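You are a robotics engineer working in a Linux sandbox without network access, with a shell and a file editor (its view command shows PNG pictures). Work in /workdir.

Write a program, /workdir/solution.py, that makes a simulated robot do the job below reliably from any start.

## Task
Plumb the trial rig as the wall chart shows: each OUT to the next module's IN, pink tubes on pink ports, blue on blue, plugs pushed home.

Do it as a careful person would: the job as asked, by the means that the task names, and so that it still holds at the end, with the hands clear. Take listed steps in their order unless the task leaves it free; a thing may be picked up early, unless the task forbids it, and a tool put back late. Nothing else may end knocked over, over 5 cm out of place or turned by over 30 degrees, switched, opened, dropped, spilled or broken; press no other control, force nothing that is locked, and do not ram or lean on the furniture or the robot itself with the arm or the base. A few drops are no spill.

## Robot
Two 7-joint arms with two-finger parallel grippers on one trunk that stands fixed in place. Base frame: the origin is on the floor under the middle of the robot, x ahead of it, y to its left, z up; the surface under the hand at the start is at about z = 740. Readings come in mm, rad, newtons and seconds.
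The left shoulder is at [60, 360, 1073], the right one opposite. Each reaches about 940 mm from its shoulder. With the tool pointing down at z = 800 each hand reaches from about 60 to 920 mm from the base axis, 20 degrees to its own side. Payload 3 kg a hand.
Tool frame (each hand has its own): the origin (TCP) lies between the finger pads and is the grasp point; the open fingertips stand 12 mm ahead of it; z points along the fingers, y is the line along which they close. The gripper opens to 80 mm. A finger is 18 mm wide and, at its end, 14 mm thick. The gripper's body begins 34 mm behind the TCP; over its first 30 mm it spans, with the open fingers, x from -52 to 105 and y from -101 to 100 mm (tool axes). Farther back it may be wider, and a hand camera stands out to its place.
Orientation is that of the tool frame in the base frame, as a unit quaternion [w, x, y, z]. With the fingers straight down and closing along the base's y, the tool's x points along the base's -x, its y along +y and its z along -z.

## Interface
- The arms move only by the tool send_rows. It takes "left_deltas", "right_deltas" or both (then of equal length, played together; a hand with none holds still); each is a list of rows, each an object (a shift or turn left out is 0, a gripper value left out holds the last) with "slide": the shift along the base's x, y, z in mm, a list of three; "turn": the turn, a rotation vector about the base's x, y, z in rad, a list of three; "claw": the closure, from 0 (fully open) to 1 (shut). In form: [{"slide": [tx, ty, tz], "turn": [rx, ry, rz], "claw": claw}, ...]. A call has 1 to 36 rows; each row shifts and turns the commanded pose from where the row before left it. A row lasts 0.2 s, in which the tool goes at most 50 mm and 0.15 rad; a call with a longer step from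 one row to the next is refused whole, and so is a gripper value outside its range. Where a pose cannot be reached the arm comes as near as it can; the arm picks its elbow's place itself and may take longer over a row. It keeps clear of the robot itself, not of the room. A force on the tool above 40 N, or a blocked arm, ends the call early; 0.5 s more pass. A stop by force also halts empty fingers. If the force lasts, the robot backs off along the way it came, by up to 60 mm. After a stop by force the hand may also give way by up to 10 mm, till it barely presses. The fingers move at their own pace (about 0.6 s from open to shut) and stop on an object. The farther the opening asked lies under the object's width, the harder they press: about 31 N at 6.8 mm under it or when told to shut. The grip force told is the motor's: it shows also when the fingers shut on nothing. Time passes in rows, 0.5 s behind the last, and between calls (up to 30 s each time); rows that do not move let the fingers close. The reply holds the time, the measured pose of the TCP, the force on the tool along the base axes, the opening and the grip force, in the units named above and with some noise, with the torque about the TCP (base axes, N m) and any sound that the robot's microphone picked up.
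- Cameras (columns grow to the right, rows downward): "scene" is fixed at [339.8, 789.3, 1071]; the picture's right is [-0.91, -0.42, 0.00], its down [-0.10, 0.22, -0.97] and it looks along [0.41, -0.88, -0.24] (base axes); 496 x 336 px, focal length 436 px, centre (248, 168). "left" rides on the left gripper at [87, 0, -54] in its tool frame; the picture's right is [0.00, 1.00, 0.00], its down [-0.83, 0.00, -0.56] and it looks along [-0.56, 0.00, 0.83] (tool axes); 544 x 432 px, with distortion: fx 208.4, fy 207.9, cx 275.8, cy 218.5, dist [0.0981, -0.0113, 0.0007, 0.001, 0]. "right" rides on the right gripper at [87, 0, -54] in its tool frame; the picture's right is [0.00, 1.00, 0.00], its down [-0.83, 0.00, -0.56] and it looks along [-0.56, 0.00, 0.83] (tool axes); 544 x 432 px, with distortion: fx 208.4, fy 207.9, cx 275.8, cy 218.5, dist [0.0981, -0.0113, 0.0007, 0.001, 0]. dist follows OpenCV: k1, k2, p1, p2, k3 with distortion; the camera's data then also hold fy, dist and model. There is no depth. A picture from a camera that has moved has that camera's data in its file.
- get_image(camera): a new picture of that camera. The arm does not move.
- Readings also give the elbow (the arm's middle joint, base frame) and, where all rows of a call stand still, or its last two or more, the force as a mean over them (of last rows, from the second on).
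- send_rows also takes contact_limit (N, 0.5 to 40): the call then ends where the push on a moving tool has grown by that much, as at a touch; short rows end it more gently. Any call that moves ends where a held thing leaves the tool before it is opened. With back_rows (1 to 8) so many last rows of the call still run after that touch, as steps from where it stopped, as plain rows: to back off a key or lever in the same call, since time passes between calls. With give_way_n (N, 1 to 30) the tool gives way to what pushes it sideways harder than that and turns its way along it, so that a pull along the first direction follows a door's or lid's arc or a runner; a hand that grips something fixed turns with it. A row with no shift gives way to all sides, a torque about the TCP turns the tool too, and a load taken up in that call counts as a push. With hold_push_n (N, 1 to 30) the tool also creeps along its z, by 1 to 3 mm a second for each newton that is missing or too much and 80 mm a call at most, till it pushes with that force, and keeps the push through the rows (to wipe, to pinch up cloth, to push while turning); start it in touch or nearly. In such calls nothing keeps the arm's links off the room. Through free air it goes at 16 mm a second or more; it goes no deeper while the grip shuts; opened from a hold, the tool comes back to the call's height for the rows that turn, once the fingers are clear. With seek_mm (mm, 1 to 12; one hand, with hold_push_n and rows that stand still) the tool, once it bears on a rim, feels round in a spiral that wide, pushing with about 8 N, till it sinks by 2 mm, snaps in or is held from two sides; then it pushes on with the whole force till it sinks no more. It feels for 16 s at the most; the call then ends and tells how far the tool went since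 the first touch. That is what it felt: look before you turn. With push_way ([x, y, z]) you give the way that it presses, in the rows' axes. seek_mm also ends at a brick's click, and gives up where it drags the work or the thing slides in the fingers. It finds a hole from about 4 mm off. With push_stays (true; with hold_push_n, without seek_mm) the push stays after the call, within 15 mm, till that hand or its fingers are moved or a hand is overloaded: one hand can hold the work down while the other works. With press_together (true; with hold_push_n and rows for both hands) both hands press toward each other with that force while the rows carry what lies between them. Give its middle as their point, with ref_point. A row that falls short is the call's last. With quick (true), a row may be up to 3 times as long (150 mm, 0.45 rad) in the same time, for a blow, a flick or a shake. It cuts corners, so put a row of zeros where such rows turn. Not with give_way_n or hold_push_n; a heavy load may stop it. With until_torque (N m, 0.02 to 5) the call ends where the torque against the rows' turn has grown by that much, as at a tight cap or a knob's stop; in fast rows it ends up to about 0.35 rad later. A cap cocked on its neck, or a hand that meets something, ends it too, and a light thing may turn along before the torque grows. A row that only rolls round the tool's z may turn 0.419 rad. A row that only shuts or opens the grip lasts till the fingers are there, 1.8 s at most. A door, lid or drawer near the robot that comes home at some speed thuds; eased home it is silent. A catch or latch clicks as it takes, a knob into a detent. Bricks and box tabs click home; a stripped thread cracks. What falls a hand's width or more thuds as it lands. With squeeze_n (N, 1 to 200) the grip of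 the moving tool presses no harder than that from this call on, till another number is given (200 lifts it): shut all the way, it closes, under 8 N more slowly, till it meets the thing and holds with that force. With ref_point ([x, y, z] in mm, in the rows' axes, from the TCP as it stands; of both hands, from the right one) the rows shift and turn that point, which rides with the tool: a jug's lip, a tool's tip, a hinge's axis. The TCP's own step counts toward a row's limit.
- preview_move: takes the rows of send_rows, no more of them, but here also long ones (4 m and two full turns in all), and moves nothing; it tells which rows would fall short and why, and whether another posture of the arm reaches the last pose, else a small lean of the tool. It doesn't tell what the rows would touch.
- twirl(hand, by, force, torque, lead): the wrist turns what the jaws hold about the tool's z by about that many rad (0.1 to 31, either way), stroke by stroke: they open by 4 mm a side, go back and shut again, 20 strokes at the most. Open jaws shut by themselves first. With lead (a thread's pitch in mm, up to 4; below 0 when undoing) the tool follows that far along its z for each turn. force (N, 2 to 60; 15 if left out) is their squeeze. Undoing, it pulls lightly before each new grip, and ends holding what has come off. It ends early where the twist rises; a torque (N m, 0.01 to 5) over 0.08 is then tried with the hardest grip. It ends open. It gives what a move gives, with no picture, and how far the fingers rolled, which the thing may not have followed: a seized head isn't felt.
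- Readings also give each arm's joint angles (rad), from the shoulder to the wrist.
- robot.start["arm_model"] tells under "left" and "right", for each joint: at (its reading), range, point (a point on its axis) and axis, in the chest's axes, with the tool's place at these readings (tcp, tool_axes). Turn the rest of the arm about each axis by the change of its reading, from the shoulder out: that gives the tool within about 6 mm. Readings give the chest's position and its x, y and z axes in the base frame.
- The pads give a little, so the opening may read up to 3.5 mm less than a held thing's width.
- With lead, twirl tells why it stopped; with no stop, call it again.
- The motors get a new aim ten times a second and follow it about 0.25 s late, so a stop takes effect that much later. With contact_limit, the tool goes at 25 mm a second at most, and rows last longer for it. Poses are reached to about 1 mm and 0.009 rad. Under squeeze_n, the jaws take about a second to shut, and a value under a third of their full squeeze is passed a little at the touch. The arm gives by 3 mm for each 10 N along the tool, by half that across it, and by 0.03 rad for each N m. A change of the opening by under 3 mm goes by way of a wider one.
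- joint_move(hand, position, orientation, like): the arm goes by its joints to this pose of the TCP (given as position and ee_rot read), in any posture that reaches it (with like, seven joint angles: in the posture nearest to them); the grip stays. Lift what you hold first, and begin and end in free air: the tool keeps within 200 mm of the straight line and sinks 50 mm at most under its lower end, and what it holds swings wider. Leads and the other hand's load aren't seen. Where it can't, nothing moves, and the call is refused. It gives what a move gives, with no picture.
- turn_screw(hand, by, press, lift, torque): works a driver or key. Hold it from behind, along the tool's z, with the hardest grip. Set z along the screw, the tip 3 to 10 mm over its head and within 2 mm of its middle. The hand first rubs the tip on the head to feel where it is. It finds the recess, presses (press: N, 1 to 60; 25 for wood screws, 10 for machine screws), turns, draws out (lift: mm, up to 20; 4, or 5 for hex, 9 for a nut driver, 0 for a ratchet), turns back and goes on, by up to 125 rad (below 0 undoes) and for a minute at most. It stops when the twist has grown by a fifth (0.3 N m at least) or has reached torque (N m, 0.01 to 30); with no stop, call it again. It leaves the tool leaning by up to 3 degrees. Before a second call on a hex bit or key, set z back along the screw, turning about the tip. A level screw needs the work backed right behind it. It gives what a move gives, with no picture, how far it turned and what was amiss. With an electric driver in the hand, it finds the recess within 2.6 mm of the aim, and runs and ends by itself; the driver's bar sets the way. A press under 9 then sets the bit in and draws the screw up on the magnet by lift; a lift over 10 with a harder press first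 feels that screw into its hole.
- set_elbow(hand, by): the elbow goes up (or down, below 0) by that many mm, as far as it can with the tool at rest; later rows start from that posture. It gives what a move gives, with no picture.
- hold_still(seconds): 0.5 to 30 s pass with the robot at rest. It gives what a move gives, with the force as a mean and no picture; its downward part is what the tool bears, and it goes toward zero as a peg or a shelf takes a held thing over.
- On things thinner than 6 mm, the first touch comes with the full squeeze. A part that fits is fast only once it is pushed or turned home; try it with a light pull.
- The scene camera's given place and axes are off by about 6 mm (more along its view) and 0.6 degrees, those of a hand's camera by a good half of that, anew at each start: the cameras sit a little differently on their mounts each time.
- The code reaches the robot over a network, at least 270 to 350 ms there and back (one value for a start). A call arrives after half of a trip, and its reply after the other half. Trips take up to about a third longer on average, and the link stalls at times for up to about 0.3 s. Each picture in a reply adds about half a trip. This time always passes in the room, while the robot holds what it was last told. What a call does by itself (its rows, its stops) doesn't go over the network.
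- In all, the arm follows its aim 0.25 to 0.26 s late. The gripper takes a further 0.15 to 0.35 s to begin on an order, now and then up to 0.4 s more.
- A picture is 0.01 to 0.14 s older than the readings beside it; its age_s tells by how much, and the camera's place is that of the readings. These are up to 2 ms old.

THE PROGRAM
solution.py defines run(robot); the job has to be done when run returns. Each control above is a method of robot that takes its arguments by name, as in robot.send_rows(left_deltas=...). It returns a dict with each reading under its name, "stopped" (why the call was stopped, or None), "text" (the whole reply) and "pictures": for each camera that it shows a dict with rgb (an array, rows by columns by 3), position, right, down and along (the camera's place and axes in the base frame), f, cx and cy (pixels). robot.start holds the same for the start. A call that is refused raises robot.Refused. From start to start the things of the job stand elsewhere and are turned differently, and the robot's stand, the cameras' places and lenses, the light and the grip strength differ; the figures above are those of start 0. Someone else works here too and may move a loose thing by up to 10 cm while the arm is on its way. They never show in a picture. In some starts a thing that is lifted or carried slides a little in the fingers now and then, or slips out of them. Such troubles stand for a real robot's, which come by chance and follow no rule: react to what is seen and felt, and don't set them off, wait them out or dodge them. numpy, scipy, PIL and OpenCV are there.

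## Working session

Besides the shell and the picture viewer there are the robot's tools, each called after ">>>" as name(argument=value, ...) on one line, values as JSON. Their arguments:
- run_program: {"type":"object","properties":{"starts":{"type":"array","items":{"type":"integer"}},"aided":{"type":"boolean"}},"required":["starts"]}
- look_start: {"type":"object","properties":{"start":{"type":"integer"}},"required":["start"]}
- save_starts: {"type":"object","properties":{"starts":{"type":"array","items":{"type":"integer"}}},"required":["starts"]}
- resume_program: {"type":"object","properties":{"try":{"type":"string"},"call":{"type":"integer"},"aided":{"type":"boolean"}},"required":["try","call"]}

Start 0 reads:
t: 0.0
left_position: [609.0, 236.9, 1067.1]
left_ee_rot: [0.0, 0.0, 1.0, 0.0]
left_ft_force: [-0.1, -0.5, 0.1]
left_moment: [0.0, 0.03, -0.02]
left_finger_gap: 79.6
left_finger_force: 0.0
left_joint angles: [0.138, 0.049, 0.082, 2.019, -0.005, 1.073, 0.223]
left_elbow: [156.0, 339.4, 1385.4]
right_position: [550.2, -279.7, 1129.0]
right_ee_rot: [0.0, 0.0, 1.0, 0.0]
right_ft_force: [0.8, -0.6, -0.6]
right_moment: [0.0, -0.01, -0.01]
right_finger_gap: 80.0
right_finger_force: 0.0
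right_joint angles: [0.096, -0.192, 0.063, 2.135, 0.012, 1.199, 0.152]
right_elbow: [80.2, -351.0, 1400.9]
chest position: [0.0, -0.2, 1072.9]
chest axes: [[1.0, 0.0, 0.0], [0.0, 1.0, 0.0], [0.0, 0.0, 1.0]]
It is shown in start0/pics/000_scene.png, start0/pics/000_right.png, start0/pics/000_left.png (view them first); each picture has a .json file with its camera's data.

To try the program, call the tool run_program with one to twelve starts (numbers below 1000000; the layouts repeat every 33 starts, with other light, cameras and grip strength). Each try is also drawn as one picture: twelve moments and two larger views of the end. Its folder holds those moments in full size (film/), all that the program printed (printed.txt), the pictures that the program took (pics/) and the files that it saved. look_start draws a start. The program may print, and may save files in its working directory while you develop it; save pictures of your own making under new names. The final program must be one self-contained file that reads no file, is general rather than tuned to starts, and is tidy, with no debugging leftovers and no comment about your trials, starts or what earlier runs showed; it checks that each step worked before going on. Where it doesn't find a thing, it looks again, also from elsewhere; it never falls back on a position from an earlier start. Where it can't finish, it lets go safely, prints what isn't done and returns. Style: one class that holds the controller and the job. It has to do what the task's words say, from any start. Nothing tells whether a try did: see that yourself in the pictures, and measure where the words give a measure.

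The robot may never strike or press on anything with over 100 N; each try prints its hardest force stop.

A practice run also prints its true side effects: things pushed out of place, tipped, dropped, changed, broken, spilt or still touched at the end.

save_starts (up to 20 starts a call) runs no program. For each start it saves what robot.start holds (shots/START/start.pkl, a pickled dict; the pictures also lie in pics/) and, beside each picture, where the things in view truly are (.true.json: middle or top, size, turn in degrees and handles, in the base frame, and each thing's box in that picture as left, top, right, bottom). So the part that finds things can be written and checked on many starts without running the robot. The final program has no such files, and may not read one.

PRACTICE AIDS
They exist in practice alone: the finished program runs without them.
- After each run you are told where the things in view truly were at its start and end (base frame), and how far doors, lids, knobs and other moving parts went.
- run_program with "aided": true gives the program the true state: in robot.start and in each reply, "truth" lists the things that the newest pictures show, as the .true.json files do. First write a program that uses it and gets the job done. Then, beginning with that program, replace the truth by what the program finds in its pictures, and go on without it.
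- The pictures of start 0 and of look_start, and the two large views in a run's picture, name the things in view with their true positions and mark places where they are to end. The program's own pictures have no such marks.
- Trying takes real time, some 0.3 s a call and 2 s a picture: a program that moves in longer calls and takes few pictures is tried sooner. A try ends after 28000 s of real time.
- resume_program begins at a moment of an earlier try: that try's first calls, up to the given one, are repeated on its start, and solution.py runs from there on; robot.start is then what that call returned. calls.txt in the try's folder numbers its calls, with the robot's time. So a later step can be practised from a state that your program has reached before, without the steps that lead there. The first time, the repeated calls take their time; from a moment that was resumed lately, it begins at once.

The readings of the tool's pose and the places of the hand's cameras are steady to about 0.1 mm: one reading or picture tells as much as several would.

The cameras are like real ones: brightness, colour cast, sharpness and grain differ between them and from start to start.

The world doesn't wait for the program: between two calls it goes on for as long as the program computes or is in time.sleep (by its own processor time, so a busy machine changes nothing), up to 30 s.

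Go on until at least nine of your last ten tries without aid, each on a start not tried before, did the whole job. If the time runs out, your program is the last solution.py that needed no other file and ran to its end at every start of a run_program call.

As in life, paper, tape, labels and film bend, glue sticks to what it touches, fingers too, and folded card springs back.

```bash
cd /workdir; ls -laR . | head -50; cat start0/pics/*.json; nproc; free -g; python3 -c "import cv2, scipy, numpy; print(cv2.__version__, scipy.__version__, numpy.__version__)"; pip list 2>/dev/null
```

```text
.:
total 16
drwxr-xr-x  4 agent agent 4096 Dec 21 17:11 .
drwxr-xr-x 22 root  root  4096 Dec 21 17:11 ..
drwxr-xr-x  2 agent agent 4096 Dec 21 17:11 pics
drwxr-xr-x  3 agent agent 4096 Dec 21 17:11 start0

./pics:
total 8
drwxr-xr-x 2 agent agent 4096 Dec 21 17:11 .
drwxr-xr-x 4 agent agent 4096 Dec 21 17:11 ..

./start0:
total 12
drwxr-xr-x 3 agent agent 4096 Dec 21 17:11 .
drwxr-xr-x 4 agent agent 4096 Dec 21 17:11 ..
drwxr-xr-x 2 agent agent 4096 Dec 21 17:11 pics

./start0/pics:
total 904
drwxr-xr-x 2 agent agent   4096 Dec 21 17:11 .
drwxr-xr-x 3 agent agent   4096 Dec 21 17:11 ..
-rw-r--r-- 1 agent agent    272 Jan  1  1970 000_left.json
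-rw-r--r-- 1 agent agent 340152 Jan  1  1970 000_left.png
-rw-r--r-- 1 agent agent    273 Jan  1  1970 000_right.json
-rw-r--r-- 1 agent agent 313875 Jan  1  1970 000_right.png
-rw-r--r-- 1 agent agent    197 Jan  1  1970 000_scene.json
-rw-r--r-- 1 agent agent 243630 Jan  1  1970 000_scene.png
{"position": [522.1, 236.2, 1120.9], "right": [0.0007, 1.0, -0.0002], "down": [0.8257, -0.0005, 0.5642], "along": [0.5642, -0.0005, -0.8257], "f": 208.4, "cx": 275.8, "cy": 218.5, "fy": 207.9, "dist": [0.0981, -0.0113, 0.0007, 0.001, 0], "model": "radial", "age_s": 0.019}{"position": [462.5, -278.6, 1184.0], "right": [0.0003, 1.0, -0.0003], "down": [0.8257, -0.0001, 0.5641], "along": [0.5641, -0.0004, -0.8257], "f": 208.4, "cx": 275.8, "cy": 218.5, "fy": 207.9, "dist": [0.0981, -0.0113, 0.0007, 0.001, 0], "model": "radial", "age_s": 0.027}{"position": [339.8, 789.3, 1071.0], "right": [-0.9067, -0.4219, 0.0], "down": [-0.1022, 0.2196, -0.9702], "along": [0.4093, -0.8797, -0.2422], "f": 436.4, "cx": 248.0, "cy": 168.0, "age_s": 0.067}2
               total        used        free      shared  buff/cache   available
Mem:               3           0           3           0           0           3
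Swap:              0           0           0
4.12.0 1.16.1 2.3.5
```

View /workdir/start0/pics/000_scene.png

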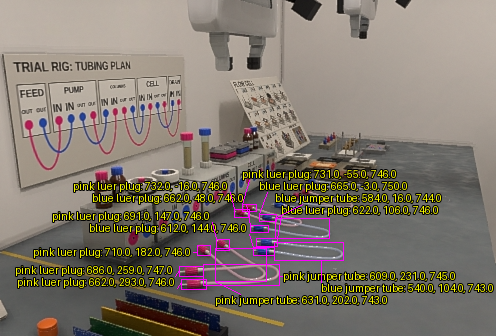

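View /workdir/start0/pics/000_right.png

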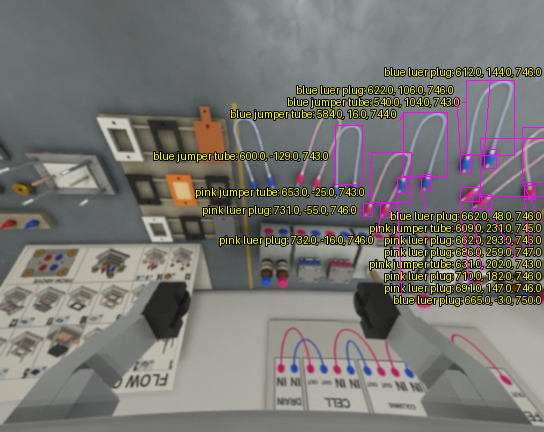

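View /workdir/start0/pics/000_left.png

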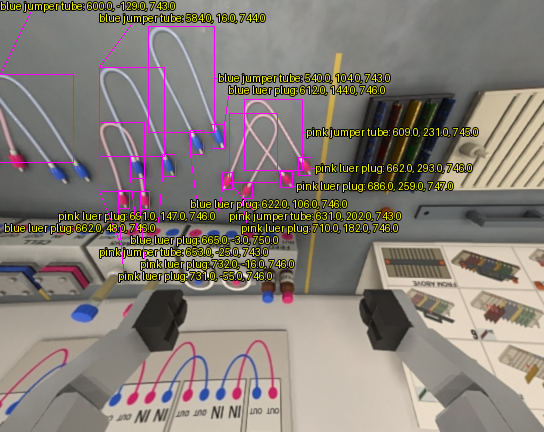

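>>> save_starts(starts=[0,1,2,3,4,5,6,7,8,9,10,11,12,13,14,15,16,17,18,19])

```text
shots/0: start.pkl, pics/000_scene.true.json, pics/000_right.true.json, pics/000_left.true.json
shots/1: start.pkl, pics/000_scene.true.json, pics/000_right.true.json, pics/000_left.true.json
shots/2: start.pkl, pics/000_scene.true.json, pics/000_right.true.json, pics/000_left.true.json
shots/3: start.pkl, pics/000_scene.true.json, pics/000_right.true.json, pics/000_left.true.json
shots/4: start.pkl, pics/000_scene.true.json, pics/000_right.true.json, pics/000_left.true.json
shots/5: start.pkl, pics/000_scene.true.json, pics/000_right.true.json, pics/000_left.true.json
shots/6: start.pkl, pics/000_scene.true.json, pics/000_right.true.json, pics/000_left.true.json
shots/7: start.pkl, pics/000_scene.true.json, pics/000_right.true.json, pics/000_left.true.json
shots/8: start.pkl, pics/000_scene.true.json, pics/000_right.true.json, pics/000_left.true.json
shots/9: start.pkl, pics/000_scene.true.json, pics/000_right.true.json, pics/000_left.true.json
shots/10: start.pkl, pics/000_scene.true.json, pics/000_right.true.json, pics/000_left.true.json
shots/11: start.pkl, pics/000_scene.true.json, pics/000_right.true.json, pics/000_left.true.json
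shots/12: start.pkl, pics/000_scene.true.json, pics/000_right.true.json, pics/000_left.true.json
shots/13: start.pkl, pics/000_scene.true.json, pics/000_right.true.json, pics/000_left.true.json
shots/14: start.pkl, pics/000_scene.true.json, pics/000_right.true.json, pics/000_left.true.json
shots/15: start.pkl, pics/000_scene.true.json, pics/000_right.true.json, pics/000_left.true.json
shots/16: start.pkl, pics/000_scene.true.json, pics/000_right.true.json, pics/000_left.true.json
shots/17: start.pkl, pics/000_scene.true.json, pics/000_right.true.json, pics/000_left.true.json
shots/18: start.pkl, pics/000_scene.true.json, pics/000_right.true.json, pics/000_left.true.json
shots/19: start.pkl, pics/000_scene.true.json, pics/000_right.true.json, pics/000_left.true.json
```

>>> save_starts(starts=[20,21,22,23,24,25,26,27,28,29,30,31,32])

```text
shots/20: start.pkl, pics/000_scene.true.json, pics/000_right.true.json, pics/000_left.true.json
shots/21: start.pkl, pics/000_scene.true.json, pics/000_right.true.json, pics/000_left.true.json
shots/22: start.pkl, pics/000_scene.true.json, pics/000_right.true.json, pics/000_left.true.json
shots/23: start.pkl, pics/000_scene.true.json, pics/000_right.true.json, pics/000_left.true.json
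shots/24: start.pkl, pics/000_scene.true.json, pics/000_right.true.json, pics/000_left.true.json
shots/25: start.pkl, pics/000_scene.true.json, pics/000_right.true.json, pics/000_left.true.json
shots/26: start.pkl, pics/000_scene.true.json, pics/000_right.true.json, pics/000_left.true.json
shots/27: start.pkl, pics/000_scene.true.json, pics/000_right.true.json, pics/000_left.true.json
shots/28: start.pkl, pics/000_scene.true.json, pics/000_right.true.json, pics/000_left.true.json
shots/29: start.pkl, pics/000_scene.true.json, pics/000_right.true.json, pics/000_left.true.json
shots/30: start.pkl, pics/000_scene.true.json, pics/000_right.true.json, pics/000_left.true.json
shots/31: start.pkl, pics/000_scene.true.json, pics/000_right.true.json, pics/000_left.true.json
shots/32: start.pkl, pics/000_scene.true.json, pics/000_right.true.json, pics/000_left.true.json
```

```bash
cd /workdir; ls -R shots/0; cat shots/0/pics/000_scene.true.json; echo; cat shots/0/pics/000_left.true.json; python3 -c "
import pickle
d=pickle.load(open('shots/0/start.pkl','rb'))
for k,v in d.items():
    if k!='pictures': print(k, ':', v)
for k,v in d['pictures'].items(): print(k,{a:(b if a!='rgb' else b.shape) for a,b in v.items()})
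"
```

```text
shots/0:
pics
start.pkl

shots/0/pics:
000_left.json
000_left.png
000_left.true.json
000_right.json
000_right.png
000_right.true.json
000_scene.json
000_scene.png
000_scene.true.json
{"time_s": 0.0, "things": [{"name": "pink jumper tube", "centre": [609.0, 231.0, 745.0], "corners": [[560.0, 212.0, 743.0], [576.0, 191.0, 745.0], [673.0, 250.0, 747.0], [648.0, 283.0, 746.0]], "top_z": 747.0, "box": [203, 264, 279, 285]}, {"name": "pink luer plug", "centre": [662.0, 293.0, 746.0], "size": [12.0, 12.0, 37.0], "yaw": -56.0, "tilt": 90, "foot_top_z": [739.0, 753.0], "box": [181, 279, 206, 289]}, {"name": "pink luer plug", "centre": [686.0, 259.0, 747.0], "size": [12.0, 12.0, 37.0], "yaw": -56.0, "tilt": 88, "foot_top_z": [739.0, 754.0], "box": [179, 266, 203, 276]}, {"name": "blue jumper tube", "centre": [540.0, 104.0, 743.0], "corners": [[489.0, 104.0, 742.0], [496.0, 78.0, 742.0], [606.0, 102.0, 746.0], [596.0, 139.0, 746.0]], "top_z": 746.0, "box": [274, 242, 343, 260]}, {"name": "blue luer plug", "centre": [612.0, 144.0, 746.0], "size": [12.0, 12.0, 37.0], "yaw": -75.0, "tilt": 90, "foot_top_z": [740.0, 752.0], "box": [253, 247, 274, 255]}, {"name": "blue luer plug", "centre": [622.0, 106.0, 746.0], "size": [12.0, 12.0, 37.0], "yaw": -75.0, "tilt": 90, "foot_top_z": [740.0, 752.0], "box": [256, 238, 277, 246]}, {"name": "pink jumper tube", "centre": [631.0, 202.0, 743.0], "corners": [[580.0, 215.0, 742.0], [676.0, 155.0, 746.0], [695.0, 190.0, 746.0], [593.0, 238.0, 742.0]], "top_z": 746.0, "box": [215, 248, 266, 281]}, {"name": "pink luer plug", "centre": [710.0, 182.0, 746.0], "size": [12.0, 12.0, 37.0], "yaw": -119.0, "tilt": 90, "foot_top_z": [740.0, 752.0], "box": [197, 245, 210, 255]}, {"name": "pink luer plug", "centre": [691.0, 147.0, 746.0], "size":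 [12.0, 12.0, 37.0], "yaw": -118.0, "tilt": 90, "foot_top_z": [740.0, 752.0], "box": [216, 239, 229, 250]}, {"name": "blue jumper tube", "centre": [584.0, 16.0, 744.0], "corners": [[534.0, 26.0, 742.0], [539.0, -4.0, 742.0], [648.0, -4.0, 750.0], [645.0, 46.0, 746.0]], "top_z": 750.0, "box": [275, 218, 329, 238]}, {"name": "blue luer plug", "centre": [662.0, 48.0, 746.0], "size": [12.0, 12.0, 37.0], "yaw": -83.0, "tilt": 90, "foot_top_z": [740.0, 752.0], "box": [250, 225, 268, 232]}, {"name": "blue luer plug", "centre": [665.0, -3.0, 750.0], "size": [12.0, 12.0, 37.0], "yaw": -88.0, "tilt": 91, "foot_top_z": [744.0, 757.0], "box": [259, 214, 276, 221]}, {"name": "pink jumper tube", "centre": [653.0, -25.0, 743.0], "corners": [[603.0, -34.0, 742.0], [715.0, -53.0, 746.0], [716.0, -14.0, 746.0], [607.0, -4.0, 742.0]], "top_z": 746.0}, {"name": "pink luer plug", "centre": [732.0, -16.0, 746.0], "size": [12.0, 12.0, 37.0], "yaw": -100.0, "tilt": 90, "foot_top_z": [740.0, 752.0], "box": [234, 209, 249, 217]}, {"name": "pink luer plug", "centre": [731.0, -55.0, 746.0], "size": [12.0, 12.0, 37.0], "yaw": -99.0, "tilt": 90, "foot_top_z": [740.0, 752.0], "box": [242, 204, 256, 211]}, {"name": "blue jumper tube", "centre": [600.0, -129.0, 743.0], "corners": [[548.0, -122.0, 742.0], [552.0, -148.0, 742.0], [665.0, -140.0, 746.0], [660.0, -102.0, 746.0]], "top_z": 746.0}]}
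{"time_s": 0.0, "things": [{"name": "pink jumper tube", "centre": [609.0, 231.0, 745.0], "corners": [[560.0, 212.0, 743.0], [576.0, 191.0, 745.0], [673.0, 250.0, 747.0], [648.0, 283.0, 746.0]], "top_z": 747.0, "box": [244, 99, 302, 170]}, {"name": "pink luer plug", "centre": [662.0, 293.0, 746.0], "size": [12.0, 12.0, 37.0], "yaw": -56.0, "tilt": 90, "foot_top_z": [739.0, 753.0], "box": [298, 157, 311, 175]}, {"name": "pink luer plug", "centre": [686.0, 259.0, 747.0], "size": [12.0, 12.0, 37.0], "yaw": -56.0, "tilt": 88, "foot_top_z": [739.0, 754.0], "box": [280, 171, 292, 187]}, {"name": "blue jumper tube", "centre": [540.0, 104.0, 743.0], "corners": [[489.0, 104.0, 742.0], [496.0, 78.0, 742.0], [606.0, 102.0, 746.0], [596.0, 139.0, 746.0]], "top_z": 746.0, "box": [148, 26, 214, 132]}, {"name": "blue luer plug", "centre": [612.0, 144.0, 746.0], "size": [12.0, 12.0, 37.0], "yaw": -75.0, "tilt": 90, "foot_top_z": [740.0, 752.0], "box": [211, 124, 224, 148]}, {"name": "blue luer plug", "centre": [622.0, 106.0, 746.0], "size": [12.0, 12.0, 37.0], "yaw": -75.0, "tilt": 90, "foot_top_z": [740.0, 752.0], "box": [190, 130, 203, 154]}, {"name": "pink jumper tube", "centre": [631.0, 202.0, 743.0], "corners": [[580.0, 215.0, 742.0], [676.0, 155.0, 746.0], [695.0, 190.0, 746.0], [593.0, 238.0, 742.0]], "top_z": 746.0, "box": [229, 113, 277, 182]}, {"name": "pink luer plug", "centre": [710.0, 182.0, 746.0], "size": [12.0, 12.0, 37.0], "yaw": -119.0, "tilt": 90, "foot_top_z": [740.0, 752.0], "box": [241, 182, 252, 198]}, {"name": "pink luer plug", "centre": [691.0, 147.0, 746.0], "size": [12.0, 12.0, 37.0], "yaw": -118.0, "tilt": 90, "foot_top_z": [740.0, 752.0], "box": [222, 172, 232, 189]}, {"name": "blue jumper tube", "centre": [584.0, 16.0, 744.0], "corners": [[534.0, 26.0, 742.0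], [539.0, -4.0, 742.0], [648.0, -4.0, 750.0], [645.0, 46.0, 746.0]], "top_z": 750.0, "box": [99, 67, 164, 156]}, {"name": "blue luer plug", "centre": [662.0, 48.0, 746.0], "size": [12.0, 12.0, 37.0], "yaw": -83.0, "tilt": 90, "foot_top_z": [740.0, 752.0], "box": [162, 154, 175, 176]}, {"name": "blue luer plug", "centre": [665.0, -3.0, 750.0], "size": [12.0, 12.0, 37.0], "yaw": -88.0, "tilt": 91, "foot_top_z": [744.0, 757.0], "box": [130, 156, 144, 178]}, {"name": "pink jumper tube", "centre": [653.0, -25.0, 743.0], "corners": [[603.0, -34.0, 742.0], [715.0, -53.0, 746.0], [716.0, -14.0, 746.0], [607.0, -4.0, 742.0]], "top_z": 746.0, "box": [99, 122, 144, 191]}, {"name": "pink luer plug", "centre": [732.0, -16.0, 746.0], "size": [12.0, 12.0, 37.0], "yaw": -100.0, "tilt": 90, "foot_top_z": [740.0, 752.0], "box": [140, 191, 149, 209]}, {"name": "pink luer plug", "centre": [731.0, -55.0, 746.0], "size": [12.0, 12.0, 37.0], "yaw": -99.0, "tilt": 90, "foot_top_z": [740.0, 752.0], "box": [118, 190, 129, 208]}, {"name": "blue jumper tube", "centre": [600.0, -129.0, 743.0], "corners": [[548.0, -122.0, 742.0], [552.0, -148.0, 742.0], [665.0, -140.0, 746.0], [660.0, -102.0, 746.0]], "top_z": 746.0, "box": [-12, 74, 73, 162]}]}stopped : None
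text : t: 0.0
left_position: [609.0, 236.9, 1067.1]
left_ee_rot: [0.0, 0.0, 1.0, 0.0]
left_ft_force: [-0.1, -0.5, 0.1]
left_moment: [0.0, 0.03, -0.02]
left_finger_gap: 79.6
left_finger_force: 0.0
left_joint angles: [0.138, 0.049, 0.082, 2.019, -0.005, 1.073, 0.223]
left_elbow: [156.0, 339.4, 1385.4]
right_position: [550.2, -279.7, 1129.0]
right_ee_rot: [0.0, 0.0, 1.0, 0.0]
right_ft_force: [0.8, -0.6, -0.6]
right_moment: [0.0, -0.01, -0.01]
right_finger_gap: 80.0
right_finger_force: 0.0
right_joint angles: [0.096, -0.192, 0.063, 2.135, 0.012, 1.199, 0.152]
right_elbow: [80.2, -351.0, 1400.9]
chest position: [0.0, -0.2, 1072.9]
chest axes: [[1.0, 0.0, 0.0], [0.0, 1.0, 0.0], [0.0, 0.0, 1.0]]
t : 0.0
left_position : [609.0, 236.9, 1067.1]
left_ee_rot : [0.0, 0.0, 1.0, 0.0]
left_ft_force : [-0.1, -0.5, 0.1]
left_moment : [0.0, 0.03, -0.02]
left_finger_gap : 79.6
left_finger_force : 0.0
left_joint angles : [0.138, 0.049, 0.082, 2.019, -0.005, 1.073, 0.223]
left_elbow : [156.0, 339.4, 1385.4]
right_position : [550.2, -279.7, 1129.0]
right_ee_rot : [0.0, 0.0, 1.0, 0.0]
right_ft_force : [0.8, -0.6, -0.6]
right_moment : [0.0, -0.01, -0.01]
right_finger_gap : 80.0
right_finger_force : 0.0
right_joint angles : [0.096, -0.192, 0.063, 2.135, 0.012, 1.199, 0.152]
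right_elbow : [80.2, -351.0, 1400.9]
chest position : [0.0, -0.2, 1072.9]
chest axes : [[1.0, 0.0, 0.0], [0.0, 1.0, 0.0], [0.0, 0.0, 1.0]]
arm_model : {'left': {'at': [0.13875, 0.04835, 0.0829, 2.02022, -0.00454, 1.07303, 0.22375], 'range': [[-2.86234, 2.86234], [-1.72788, 1.72788], [-2.86234, 2.86234], [0.10472, 3.03687], [-2.86234, 2.86234], [-0.57596, 3.12414], [-3.64774, 2.07694]], 'point': [[60.0, 360.0, 0.0], [60.0, 360.0, 0.0], [75.1, 357.9, 315.6], [155.5, 339.8, 311.7], [523.0, 256.5, 200.9], [523.0, 256.5, 200.9], [608.8, 237.0, 93.9]], 'axis': [[0.0, 0.0, -1.0], [0.1383, 0.9904, 0.0], [-0.0479, 0.0067, -0.9988], [0.2197, 0.9756, -0.004], [-0.8568, 0.195, 0.4773], [0.2219, 0.9751, 0.0], [-0.0001, 0.0, 1.0]], 'slides': [False, False, False, False, False, False, False], 'tcp': [608.9, 237.0, -6.1], 'tool_axes': [[-1.0, 0.0, -0.0001], [0.0, 1.0, 0.0], [0.0001, 0.0, -1.0]]}, 'right': {'at': [0.09564, -0.19164, 0.06248, 2.13401, 0.01274, 1.19887, 0.15237], 'range': [[-2.86234, 2.86234], [-1.72788, 1.72788], [-2.86234, 2.86234], [0.10472, 3.03687], [-2.86234, 2.86234], [-0.57596, 3.12414], [-3.64774, 2.07694]], 'point': [[60.0, -360.0, 0.0], [60.0, -360.0, 0.0], [0.1, -365.7, 310.2], [80.1, -352.9, 325.9], [463.1, -293.0, 263.2], [463.1, -293.0, 263.2], [550.1, -279.6, 156.1]], 'axis': [[0.0, 0.0, 1.0], [-0.0955, 0.9954, 0.0], [-0.1895, -0.0182, 0.9817], [-0.1564, 0.9876, -0.0119], [0.9208, 0.1415, -0.3635], [-0.1519, 0.9884, 0.0], [-0.0001, 0.0, -1.0]], 'slides': [False, False, False, False, False, False, False], 'tcp': [550.1, -279.6, 56.1], 'tool_axes': [[-1.0, 0.0, 0.0001], [0.0, 1.0, 0.0], [-0.0001, 0.0, -1.0]]}}
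scene {'position': array([ 339.8,  789.3, 1071. ]), 'right': array([-0.9067, -0.4219,  0.    ]), 'down': array([-0.1022,  0.2196, -0.9702]), 'along': array([ 0.4093, -0.8797, -0.2422]), 'f': 436.4, 'cx': 248.0, 'cy': 168.0, 'age_s': 0.067, 'rgb': (336, 496, 3)}
right {'position': array([ 462.5, -278.6, 1184. ]), 'right': array([ 3.e-04,  1.e+00, -3.e-04]), 'down': array([ 8.257e-01, -1.000e-04,  5.641e-01]), 'along': array([ 5.641e-01, -4.000e-04, -8.257e-01]), 'f': 208.4, 'cx': 275.8, 'cy': 218.5, 'fy': 207.9, 'dist': array([ 0.0981, -0.0113,  0.0007,  0.001 ,  0.    ]), 'model': 'radial', 'age_s': 0.027, 'rgb': (432, 544, 3)}
left {'position': array([ 522.1,  236.2, 1120.9]), 'right': array([ 7.e-04,  1.e+00, -2.e-04]), 'down': array([ 8.257e-01, -5.000e-04,  5.642e-01]), 'along': array([ 5.642e-01, -5.000e-04, -8.257e-01]), 'f': 208.4, 'cx': 275.8, 'cy': 218.5, 'fy': 207.9, 'dist': array([ 0.0981, -0.0113,  0.0007,  0.001 ,  0.    ]), 'model': 'radial', 'age_s': 0.019, 'rgb': (432, 544, 3)}
```

```bash
cd /workdir; mkdir -p view; cat > tools_view.py <<'EOF'
import cv2, numpy as np, sys
def up(p, s=2, crop=None, rot=False):
    im=cv2.imread(p)
    if crop: im=im[crop[1]:crop[3],crop[0]:crop[2]]
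    if rot: im=im[::-1,::-1]
    return cv2.resize(im,None,fx=s,fy=s,interpolation=cv2.INTER_CUBIC)
EOF
python3 -c "
from tools_view import *
cv2.imwrite('view/a.png',up('shots/0/pics/000_scene.png',3))
cv2.imwrite('view/b.png',up('shots/0/pics/000_left.png',3,rot=True))
cv2.imwrite('view/c.png',up('shots/0/pics/000_right.png',3,rot=True))
"
```

```text
(no output)
```

View /workdir/view/a.png

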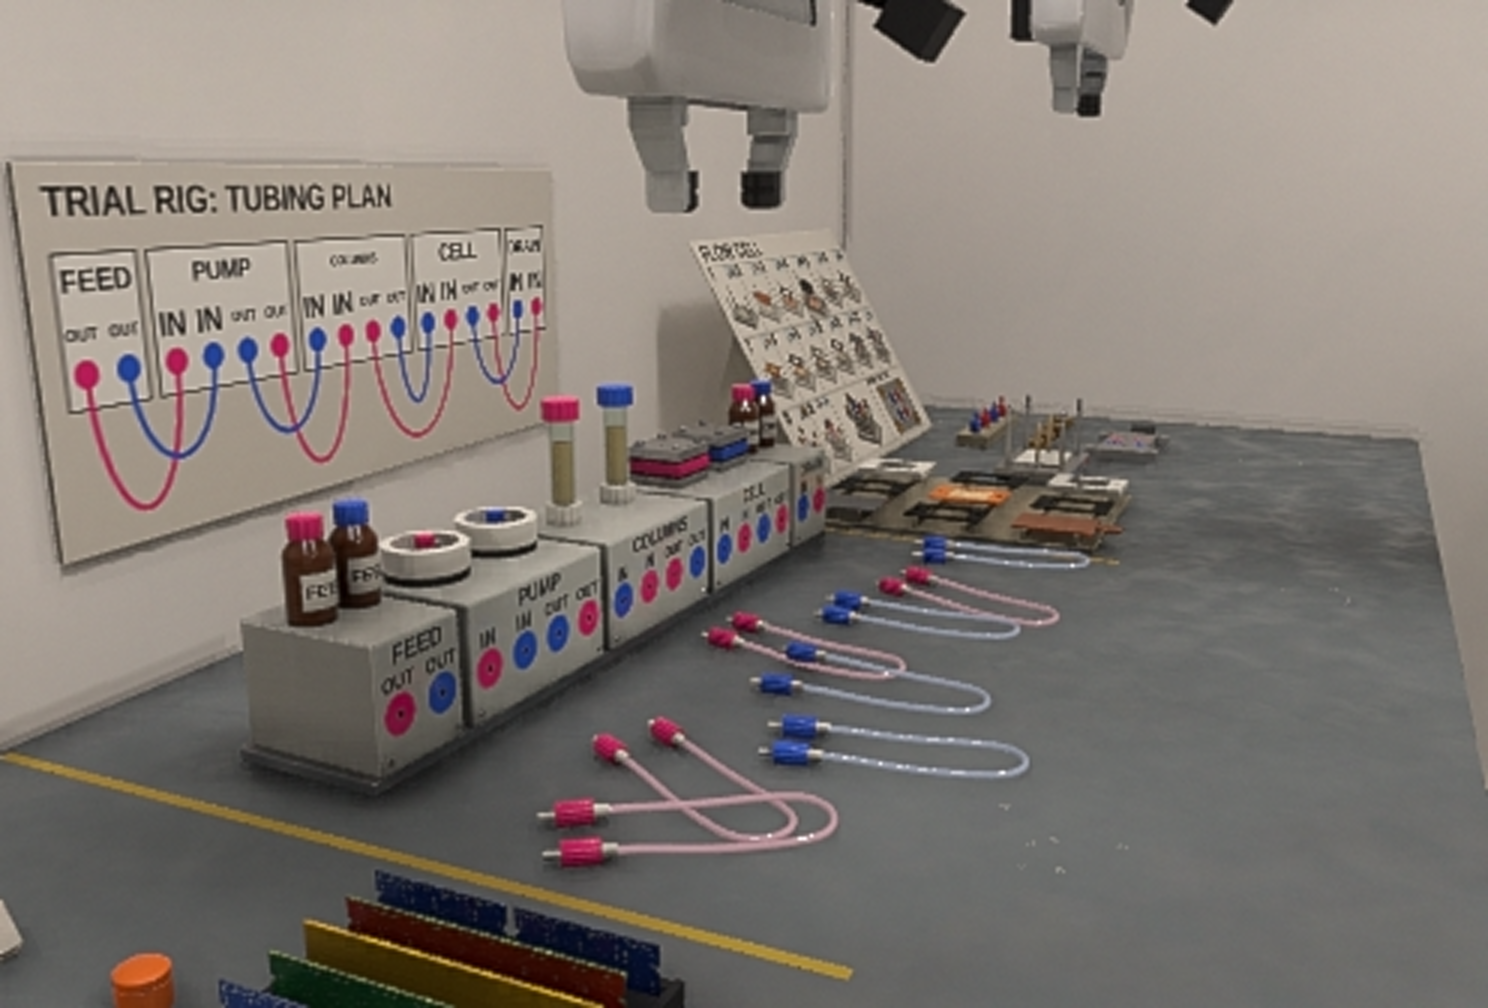

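View /workdir/view/b.png

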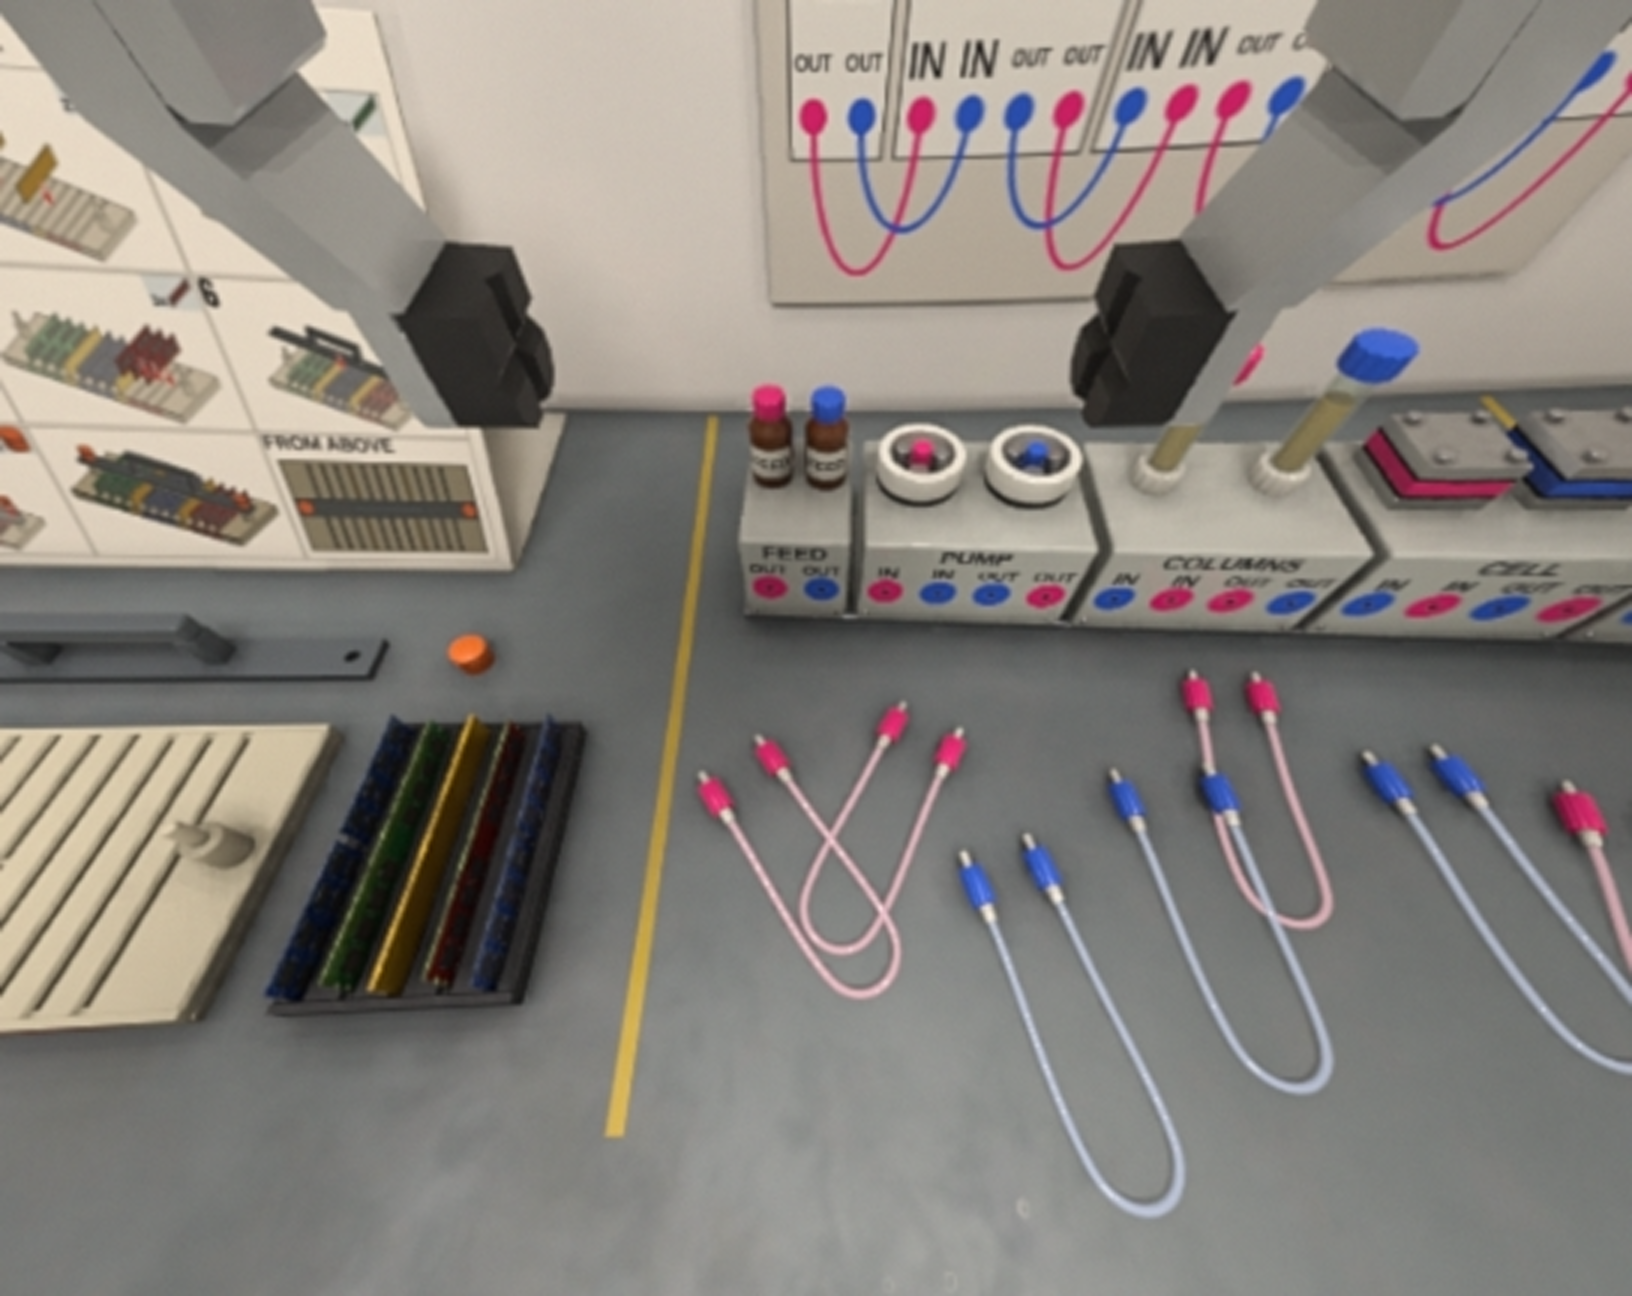

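View /workdir/view/c.png

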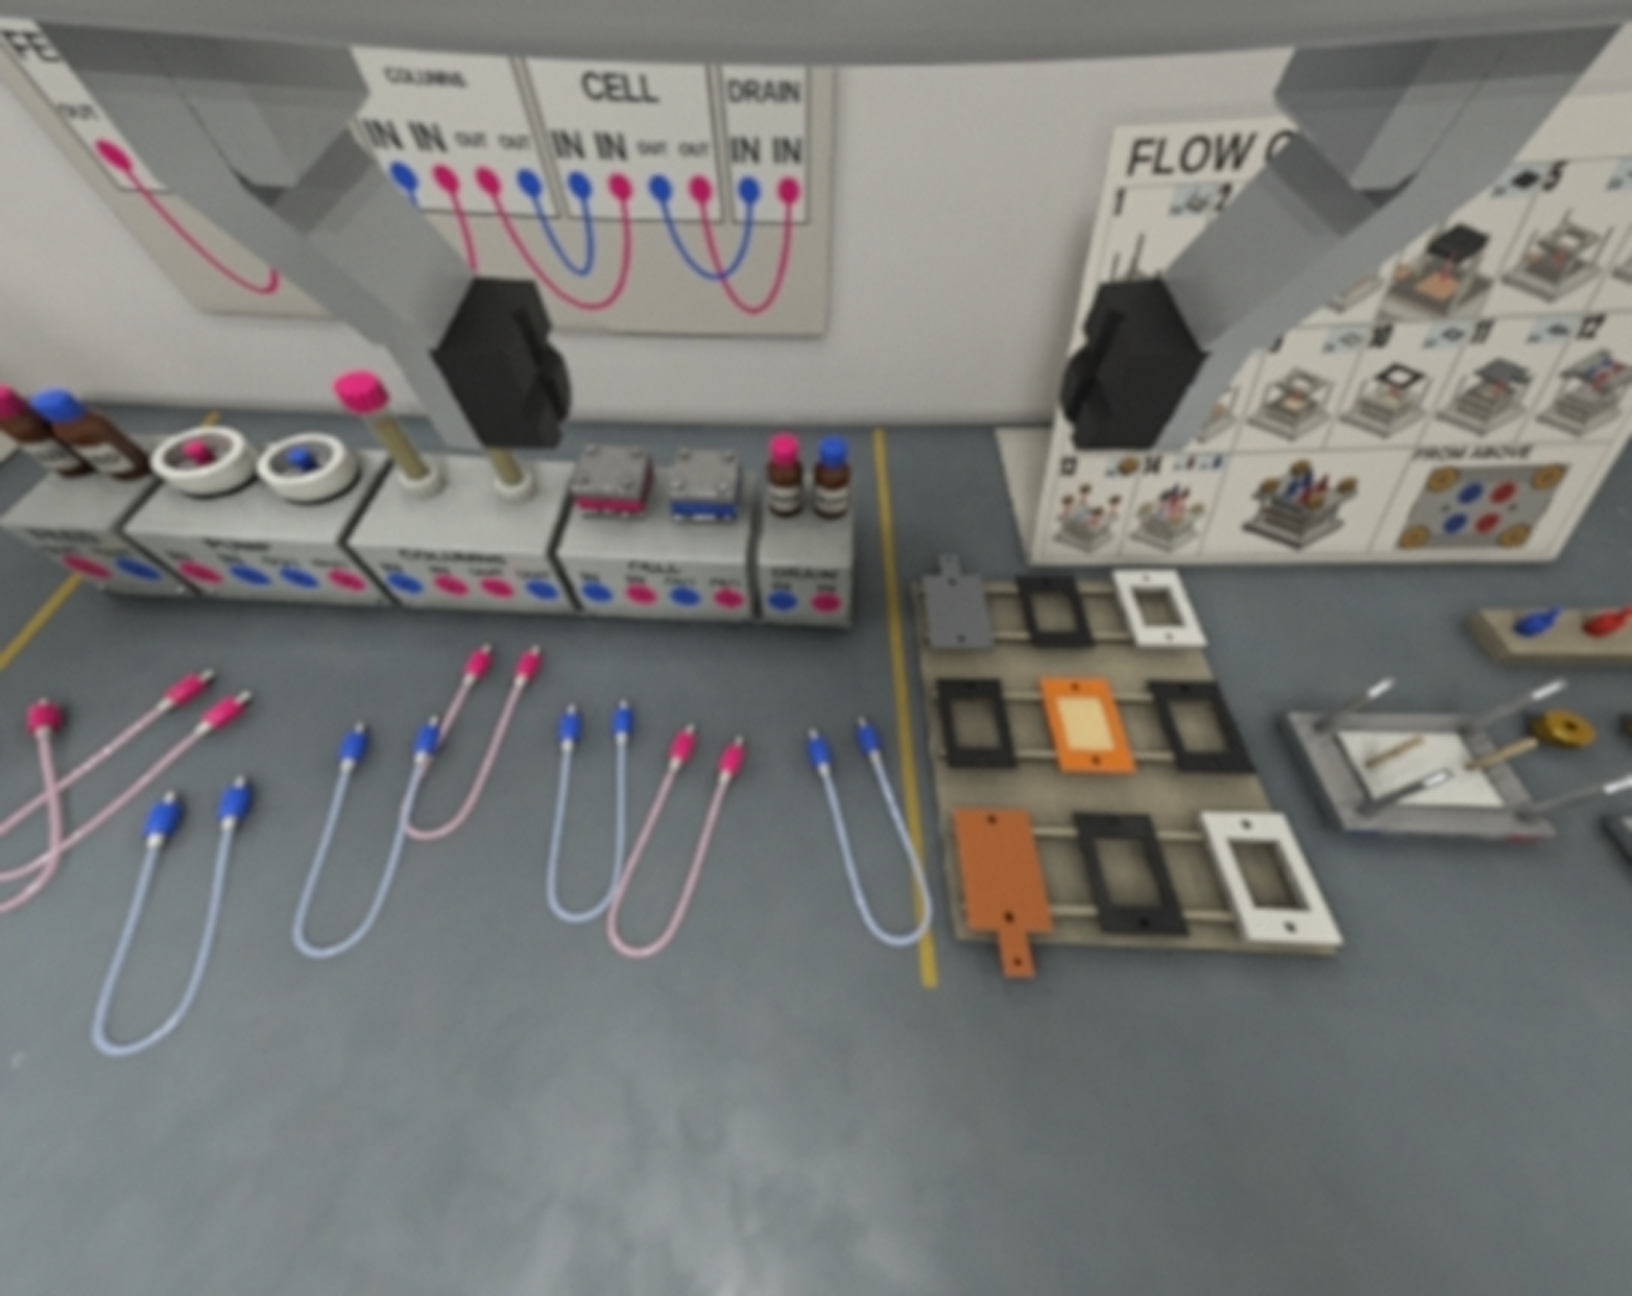

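```bash
cd /workdir; python3 -c "
from tools_view import *
for k in range(3):
    ims=[]
    for s in range(k*12,k*12+12):
        if s>32: ims.append(np.zeros_like(ims[0])); continue
        im=cv2.imread(f'shots/{s}/pics/000_scene.png')
        im=cv2.resize(im,(496,336))
        cv2.putText(im,str(s),(5,20),0,0.7,(0,255,255),2)
        ims.append(im)
    cv2.imwrite(f'view/m{k}.png',np.vstack([np.hstack(ims[i*3:i*3+3]) for i in range(4)]))
"
python3 - <<'EOF'
import pickle, json, numpy as np
for s in range(33):
    d=pickle.load(open(f'/workdir/shots/{s}/start.pkl','rb'))
    print(s,d['left_position'],d['right_position'],d['left_ee_rot'],d['chest position'],[ (v['rgb'].shape[:2],v['f']) for v in d['pictures'].values()], d['pictures']['scene']['position'])
EOF
```

```text
0 [609.0, 236.9, 1067.1] [550.2, -279.7, 1129.0] [0.0, 0.0, 1.0, 0.0] [0.0, -0.2, 1072.9] [((336, 496), 436.4), ((432, 544), 208.4), ((432, 544), 208.4)] [ 339.8  789.3 1071. ]
1 [605.9, 300.5, 1083.2] [516.6, -159.9, 1046.7] [0.0, 0.0, 1.0, 0.0] [-0.1, 0.0, 1073.0] [((336, 496), 443.8), ((432, 544), 208.4), ((432, 544), 208.4)] [ 264.1  722.2 1088.8]
2 [509.7, 236.7, 1121.5] [478.6, -184.5, 1082.4] [0.0, 0.0, 1.0, 0.0] [-0.0, 0.2, 1073.1] [((336, 496), 394.4), ((432, 544), 208.4), ((432, 544), 208.4)] [ 146.1 -680.3 1256.7]
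3 [558.4, 271.8, 1103.4] [506.8, -255.7, 1027.9] [0.0, -0.001, 1.0, 0.0] [0.1, -0.1, 1073.1] [((336, 496), 404.5), ((432, 544), 208.4), ((432, 544), 208.4)] [ 317.1 -805.5 1126.3]
4 [464.5, 251.4, 1128.3] [652.9, -240.1, 1099.6] [0.0, 0.0, 1.0, 0.0] [-0.1, 0.1, 1073.0] [((336, 496), 420.3), ((432, 544), 208.4), ((432, 544), 208.4)] [ 202.6 -657.4 1177. ]
5 [621.3, 188.9, 1082.7] [606.1, -273.0, 1055.4] [0.0, 0.0, 1.0, 0.0] [-0.2, 0.1, 1072.9] [((336, 496), 446.9), ((432, 544), 208.4), ((432, 544), 208.4)] [ 161.3  613.6 1161.7]
6 [574.3, 147.2, 1077.1] [504.9, -204.9, 1084.4] [0.0, 0.0, 1.0, 0.0] [-0.1, 0.1, 1073.1] [((336, 496), 434.5), ((432, 544), 208.4), ((432, 544), 208.4)] [ 289.  -846.6 1087.9]
7 [576.9, 342.4, 1042.4] [581.0, -262.1, 1103.3] [0.0, 0.0, 1.0, 0.0] [0.1, 0.1, 1072.9] [((336, 496), 449.3), ((432, 544), 208.4), ((432, 544), 208.4)] [ 174.9  693.8 1122. ]
8 [526.8, 230.1, 1040.9] [607.3, -224.8, 1118.3] [0.0, 0.0, 1.0, 0.0] [0.1, -0.2, 1073.3] [((336, 496), 461.6), ((432, 544), 208.4), ((432, 544), 208.4)] [  15.4  997.1 1319.7]
9 [568.1, 263.1, 1078.4] [581.7, -279.4, 1050.1] [0.0, 0.0, 1.0, 0.0] [0.1, -0.1, 1073.0] [((336, 496), 444.8), ((432, 544), 208.4), ((432, 544), 208.4)] [ 165.   666.5 1148. ]
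10 [484.2, 182.5, 1082.8] [588.9, -189.1, 1099.7] [0.0, 0.0, 1.0, 0.0] [-0.0, 0.1, 1073.0] [((336, 496), 447.3), ((432, 544), 208.4), ((432, 544), 208.4)] [ 182.4  665.1 1210.9]
11 [477.3, 298.0, 1056.9] [584.9, -201.8, 1059.6] [0.0, 0.0, 1.0, 0.0] [-0.0, -0.3, 1072.9] [((336, 496), 398.6), ((432, 544), 208.4), ((432, 544), 208.4)] [ 262.1  773.  1180. ]
12 [608.0, 211.0, 1124.2] [512.1, -283.9, 1127.0] [0.0, 0.0, 1.0, 0.0] [0.1, -0.1, 1073.1] [((336, 496), 384.9), ((432, 544), 208.4), ((432, 544), 208.4)] [ 184.8 -744.3 1204.9]
13 [517.0, 132.2, 1057.6] [510.0, -253.3, 1048.1] [0.0, 0.0, 1.0, 0.0] [-0.0, 0.1, 1073.0] [((336, 496), 404.3), ((432, 544), 208.4), ((432, 544), 208.4)] [ 369.   719.8 1203.5]
14 [538.3, 199.6, 1023.8] [506.4, -186.9, 1119.2] [0.0, 0.0, 1.0, 0.0] [-0.0, -0.1, 1073.0] [((336, 496), 398.0), ((432, 544), 208.4), ((432, 544), 208.4)] [ 280.1 -739.7 1208.1]
15 [439.9, 284.8, 1038.3] [655.5, -213.7, 1050.1] [0.0, 0.0, 1.0, 0.0] [0.1, 0.1, 1073.1] [((336, 496), 437.3), ((432, 544), 208.4), ((432, 544), 208.4)] [ 399.1 -780.  1214.9]
16 [533.3, 158.5, 1079.1] [536.2, -305.5, 1105.9] [0.0, 0.0, 1.0, 0.0] [-0.1, 0.1, 1072.9] [((336, 496), 388.0), ((432, 544), 208.4), ((432, 544), 208.4)] [ 410.1 -848.  1232.2]
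17 [484.5, 314.7, 1124.9] [641.9, -161.8, 1124.7] [0.0, 0.0, 1.0, 0.0] [-0.0, 0.1, 1072.9] [((336, 496), 428.9), ((432, 544), 208.4), ((432, 544), 208.4)] [ 103.6 -546.9 1171.7]
18 [476.3, 207.2, 1083.3] [618.5, -299.5, 1081.7] [0.0, 0.0, 1.0, 0.0] [-0.3, 0.0, 1072.9] [((336, 496), 413.2), ((432, 544), 208.4), ((432, 544), 208.4)] [ 109.6 -681.9 1100.7]
19 [567.4, 156.9, 1043.3] [560.0, -264.5, 1116.4] [0.0, 0.0, 1.0, 0.0] [-0.1, -0.0, 1073.0] [((336, 496), 425.2), ((432, 544), 208.4), ((432, 544), 208.4)] [ 163.6 -751.8 1178.4]
20 [601.3, 236.5, 1084.9] [538.0, -266.3, 1044.5] [0.0, 0.0, 1.0, 0.0] [-0.1, -0.1, 1072.9] [((336, 496), 385.7), ((432, 544), 208.4), ((432, 544), 208.4)] [ 557.9  756.1 1113.7]
21 [466.3, 225.5, 1053.9] [513.1, -222.3, 1108.3] [0.0, 0.0, 1.0, 0.0] [0.1, -0.1, 1073.3] [((336, 496), 402.5), ((432, 544), 208.4), ((432, 544), 208.4)] [ 107.3 -617.1 1213.1]
22 [553.6, 230.7, 1058.8] [603.4, -234.9, 1041.3] [0.0, 0.0, 1.0, 0.0] [-0.2, 0.0, 1073.2] [((336, 496), 412.7), ((432, 544), 208.4), ((432, 544), 208.4)] [ 285.1 -742.1 1195.7]
23 [496.4, 190.8, 1084.3] [631.4, -256.6, 1044.9] [0.0, 0.0, 1.0, 0.0] [0.0, -0.1, 1073.1] [((336, 496), 403.6), ((432, 544), 208.4), ((432, 544), 208.4)] [ 292.4  646.3 1287.2]
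24 [528.6, 258.2, 1050.7] [590.1, -341.1, 1130.4] [0.0, -0.001, 1.0, 0.0] [-0.1, 0.0, 1073.0] [((336, 496), 407.6), ((432, 544), 208.4), ((432, 544), 208.4)] [ 177.1 -705.6 1190. ]
25 [487.4, 236.4, 1070.1] [595.2, -292.5, 1084.6] [0.0, 0.0, 1.0, 0.0] [0.0, -0.1, 1072.9] [((336, 496), 399.3), ((432, 544), 208.4), ((432, 544), 208.4)] [ 193.2 -694.5 1232.5]
26 [586.2, 310.0, 1053.5] [577.7, -225.9, 1097.3] [0.0, 0.0, 1.0, 0.0] [-0.0, -0.1, 1073.1] [((336, 496), 461.6), ((432, 544), 208.4), ((432, 544), 208.4)] [  24.5 -952.5 1343.4]
27 [625.6, 283.5, 1093.1] [660.6, -152.9, 1082.5] [0.0, 0.0, 1.0, 0.0] [0.0, 0.0, 1073.1] [((336, 496), 421.1), ((432, 544), 208.4), ((432, 544), 208.4)] [ 198.2 -625.1 1167.8]
28 [516.6, 130.8, 1074.0] [461.4, -252.4, 1031.2] [0.0, 0.0, 1.0, 0.0] [-0.1, -0.0, 1073.1] [((336, 496), 461.6), ((432, 544), 208.4), ((432, 544), 208.4)] [ 197.7  962.3 1215.7]
29 [585.1, 282.5, 1066.0] [606.3, -209.5, 1045.2] [0.0, 0.0, 1.0, 0.0] [-0.1, -0.0, 1073.0] [((336, 496), 387.7), ((432, 544), 208.4), ((432, 544), 208.4)] [ 125.6  578.8 1180.1]
30 [602.3, 318.4, 1043.9] [533.6, -214.8, 1027.7] [0.0, 0.0, 1.0, 0.0] [0.1, -0.1, 1073.0] [((336, 496), 461.6), ((432, 544), 208.4), ((432, 544), 208.4)] [ 125.4 1051.6 1358. ]
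31 [538.4, 254.0, 1105.8] [462.7, -259.5, 1131.1] [0.0, -0.001, 1.0, 0.0] [-0.1, 0.0, 1073.1] [((336, 496), 405.8), ((432, 544), 208.4), ((432, 544), 208.4)] [ 226.  -728.8 1191.1]
32 [511.8, 141.9, 1034.2] [565.8, -281.5, 1095.8] [0.0, 0.0, 1.0, 0.0] [0.2, -0.1, 1073.0] [((336, 496), 432.3), ((432, 544), 208.4), ((432, 544), 208.4)] [ 257.6  662.3 1195.7]
```

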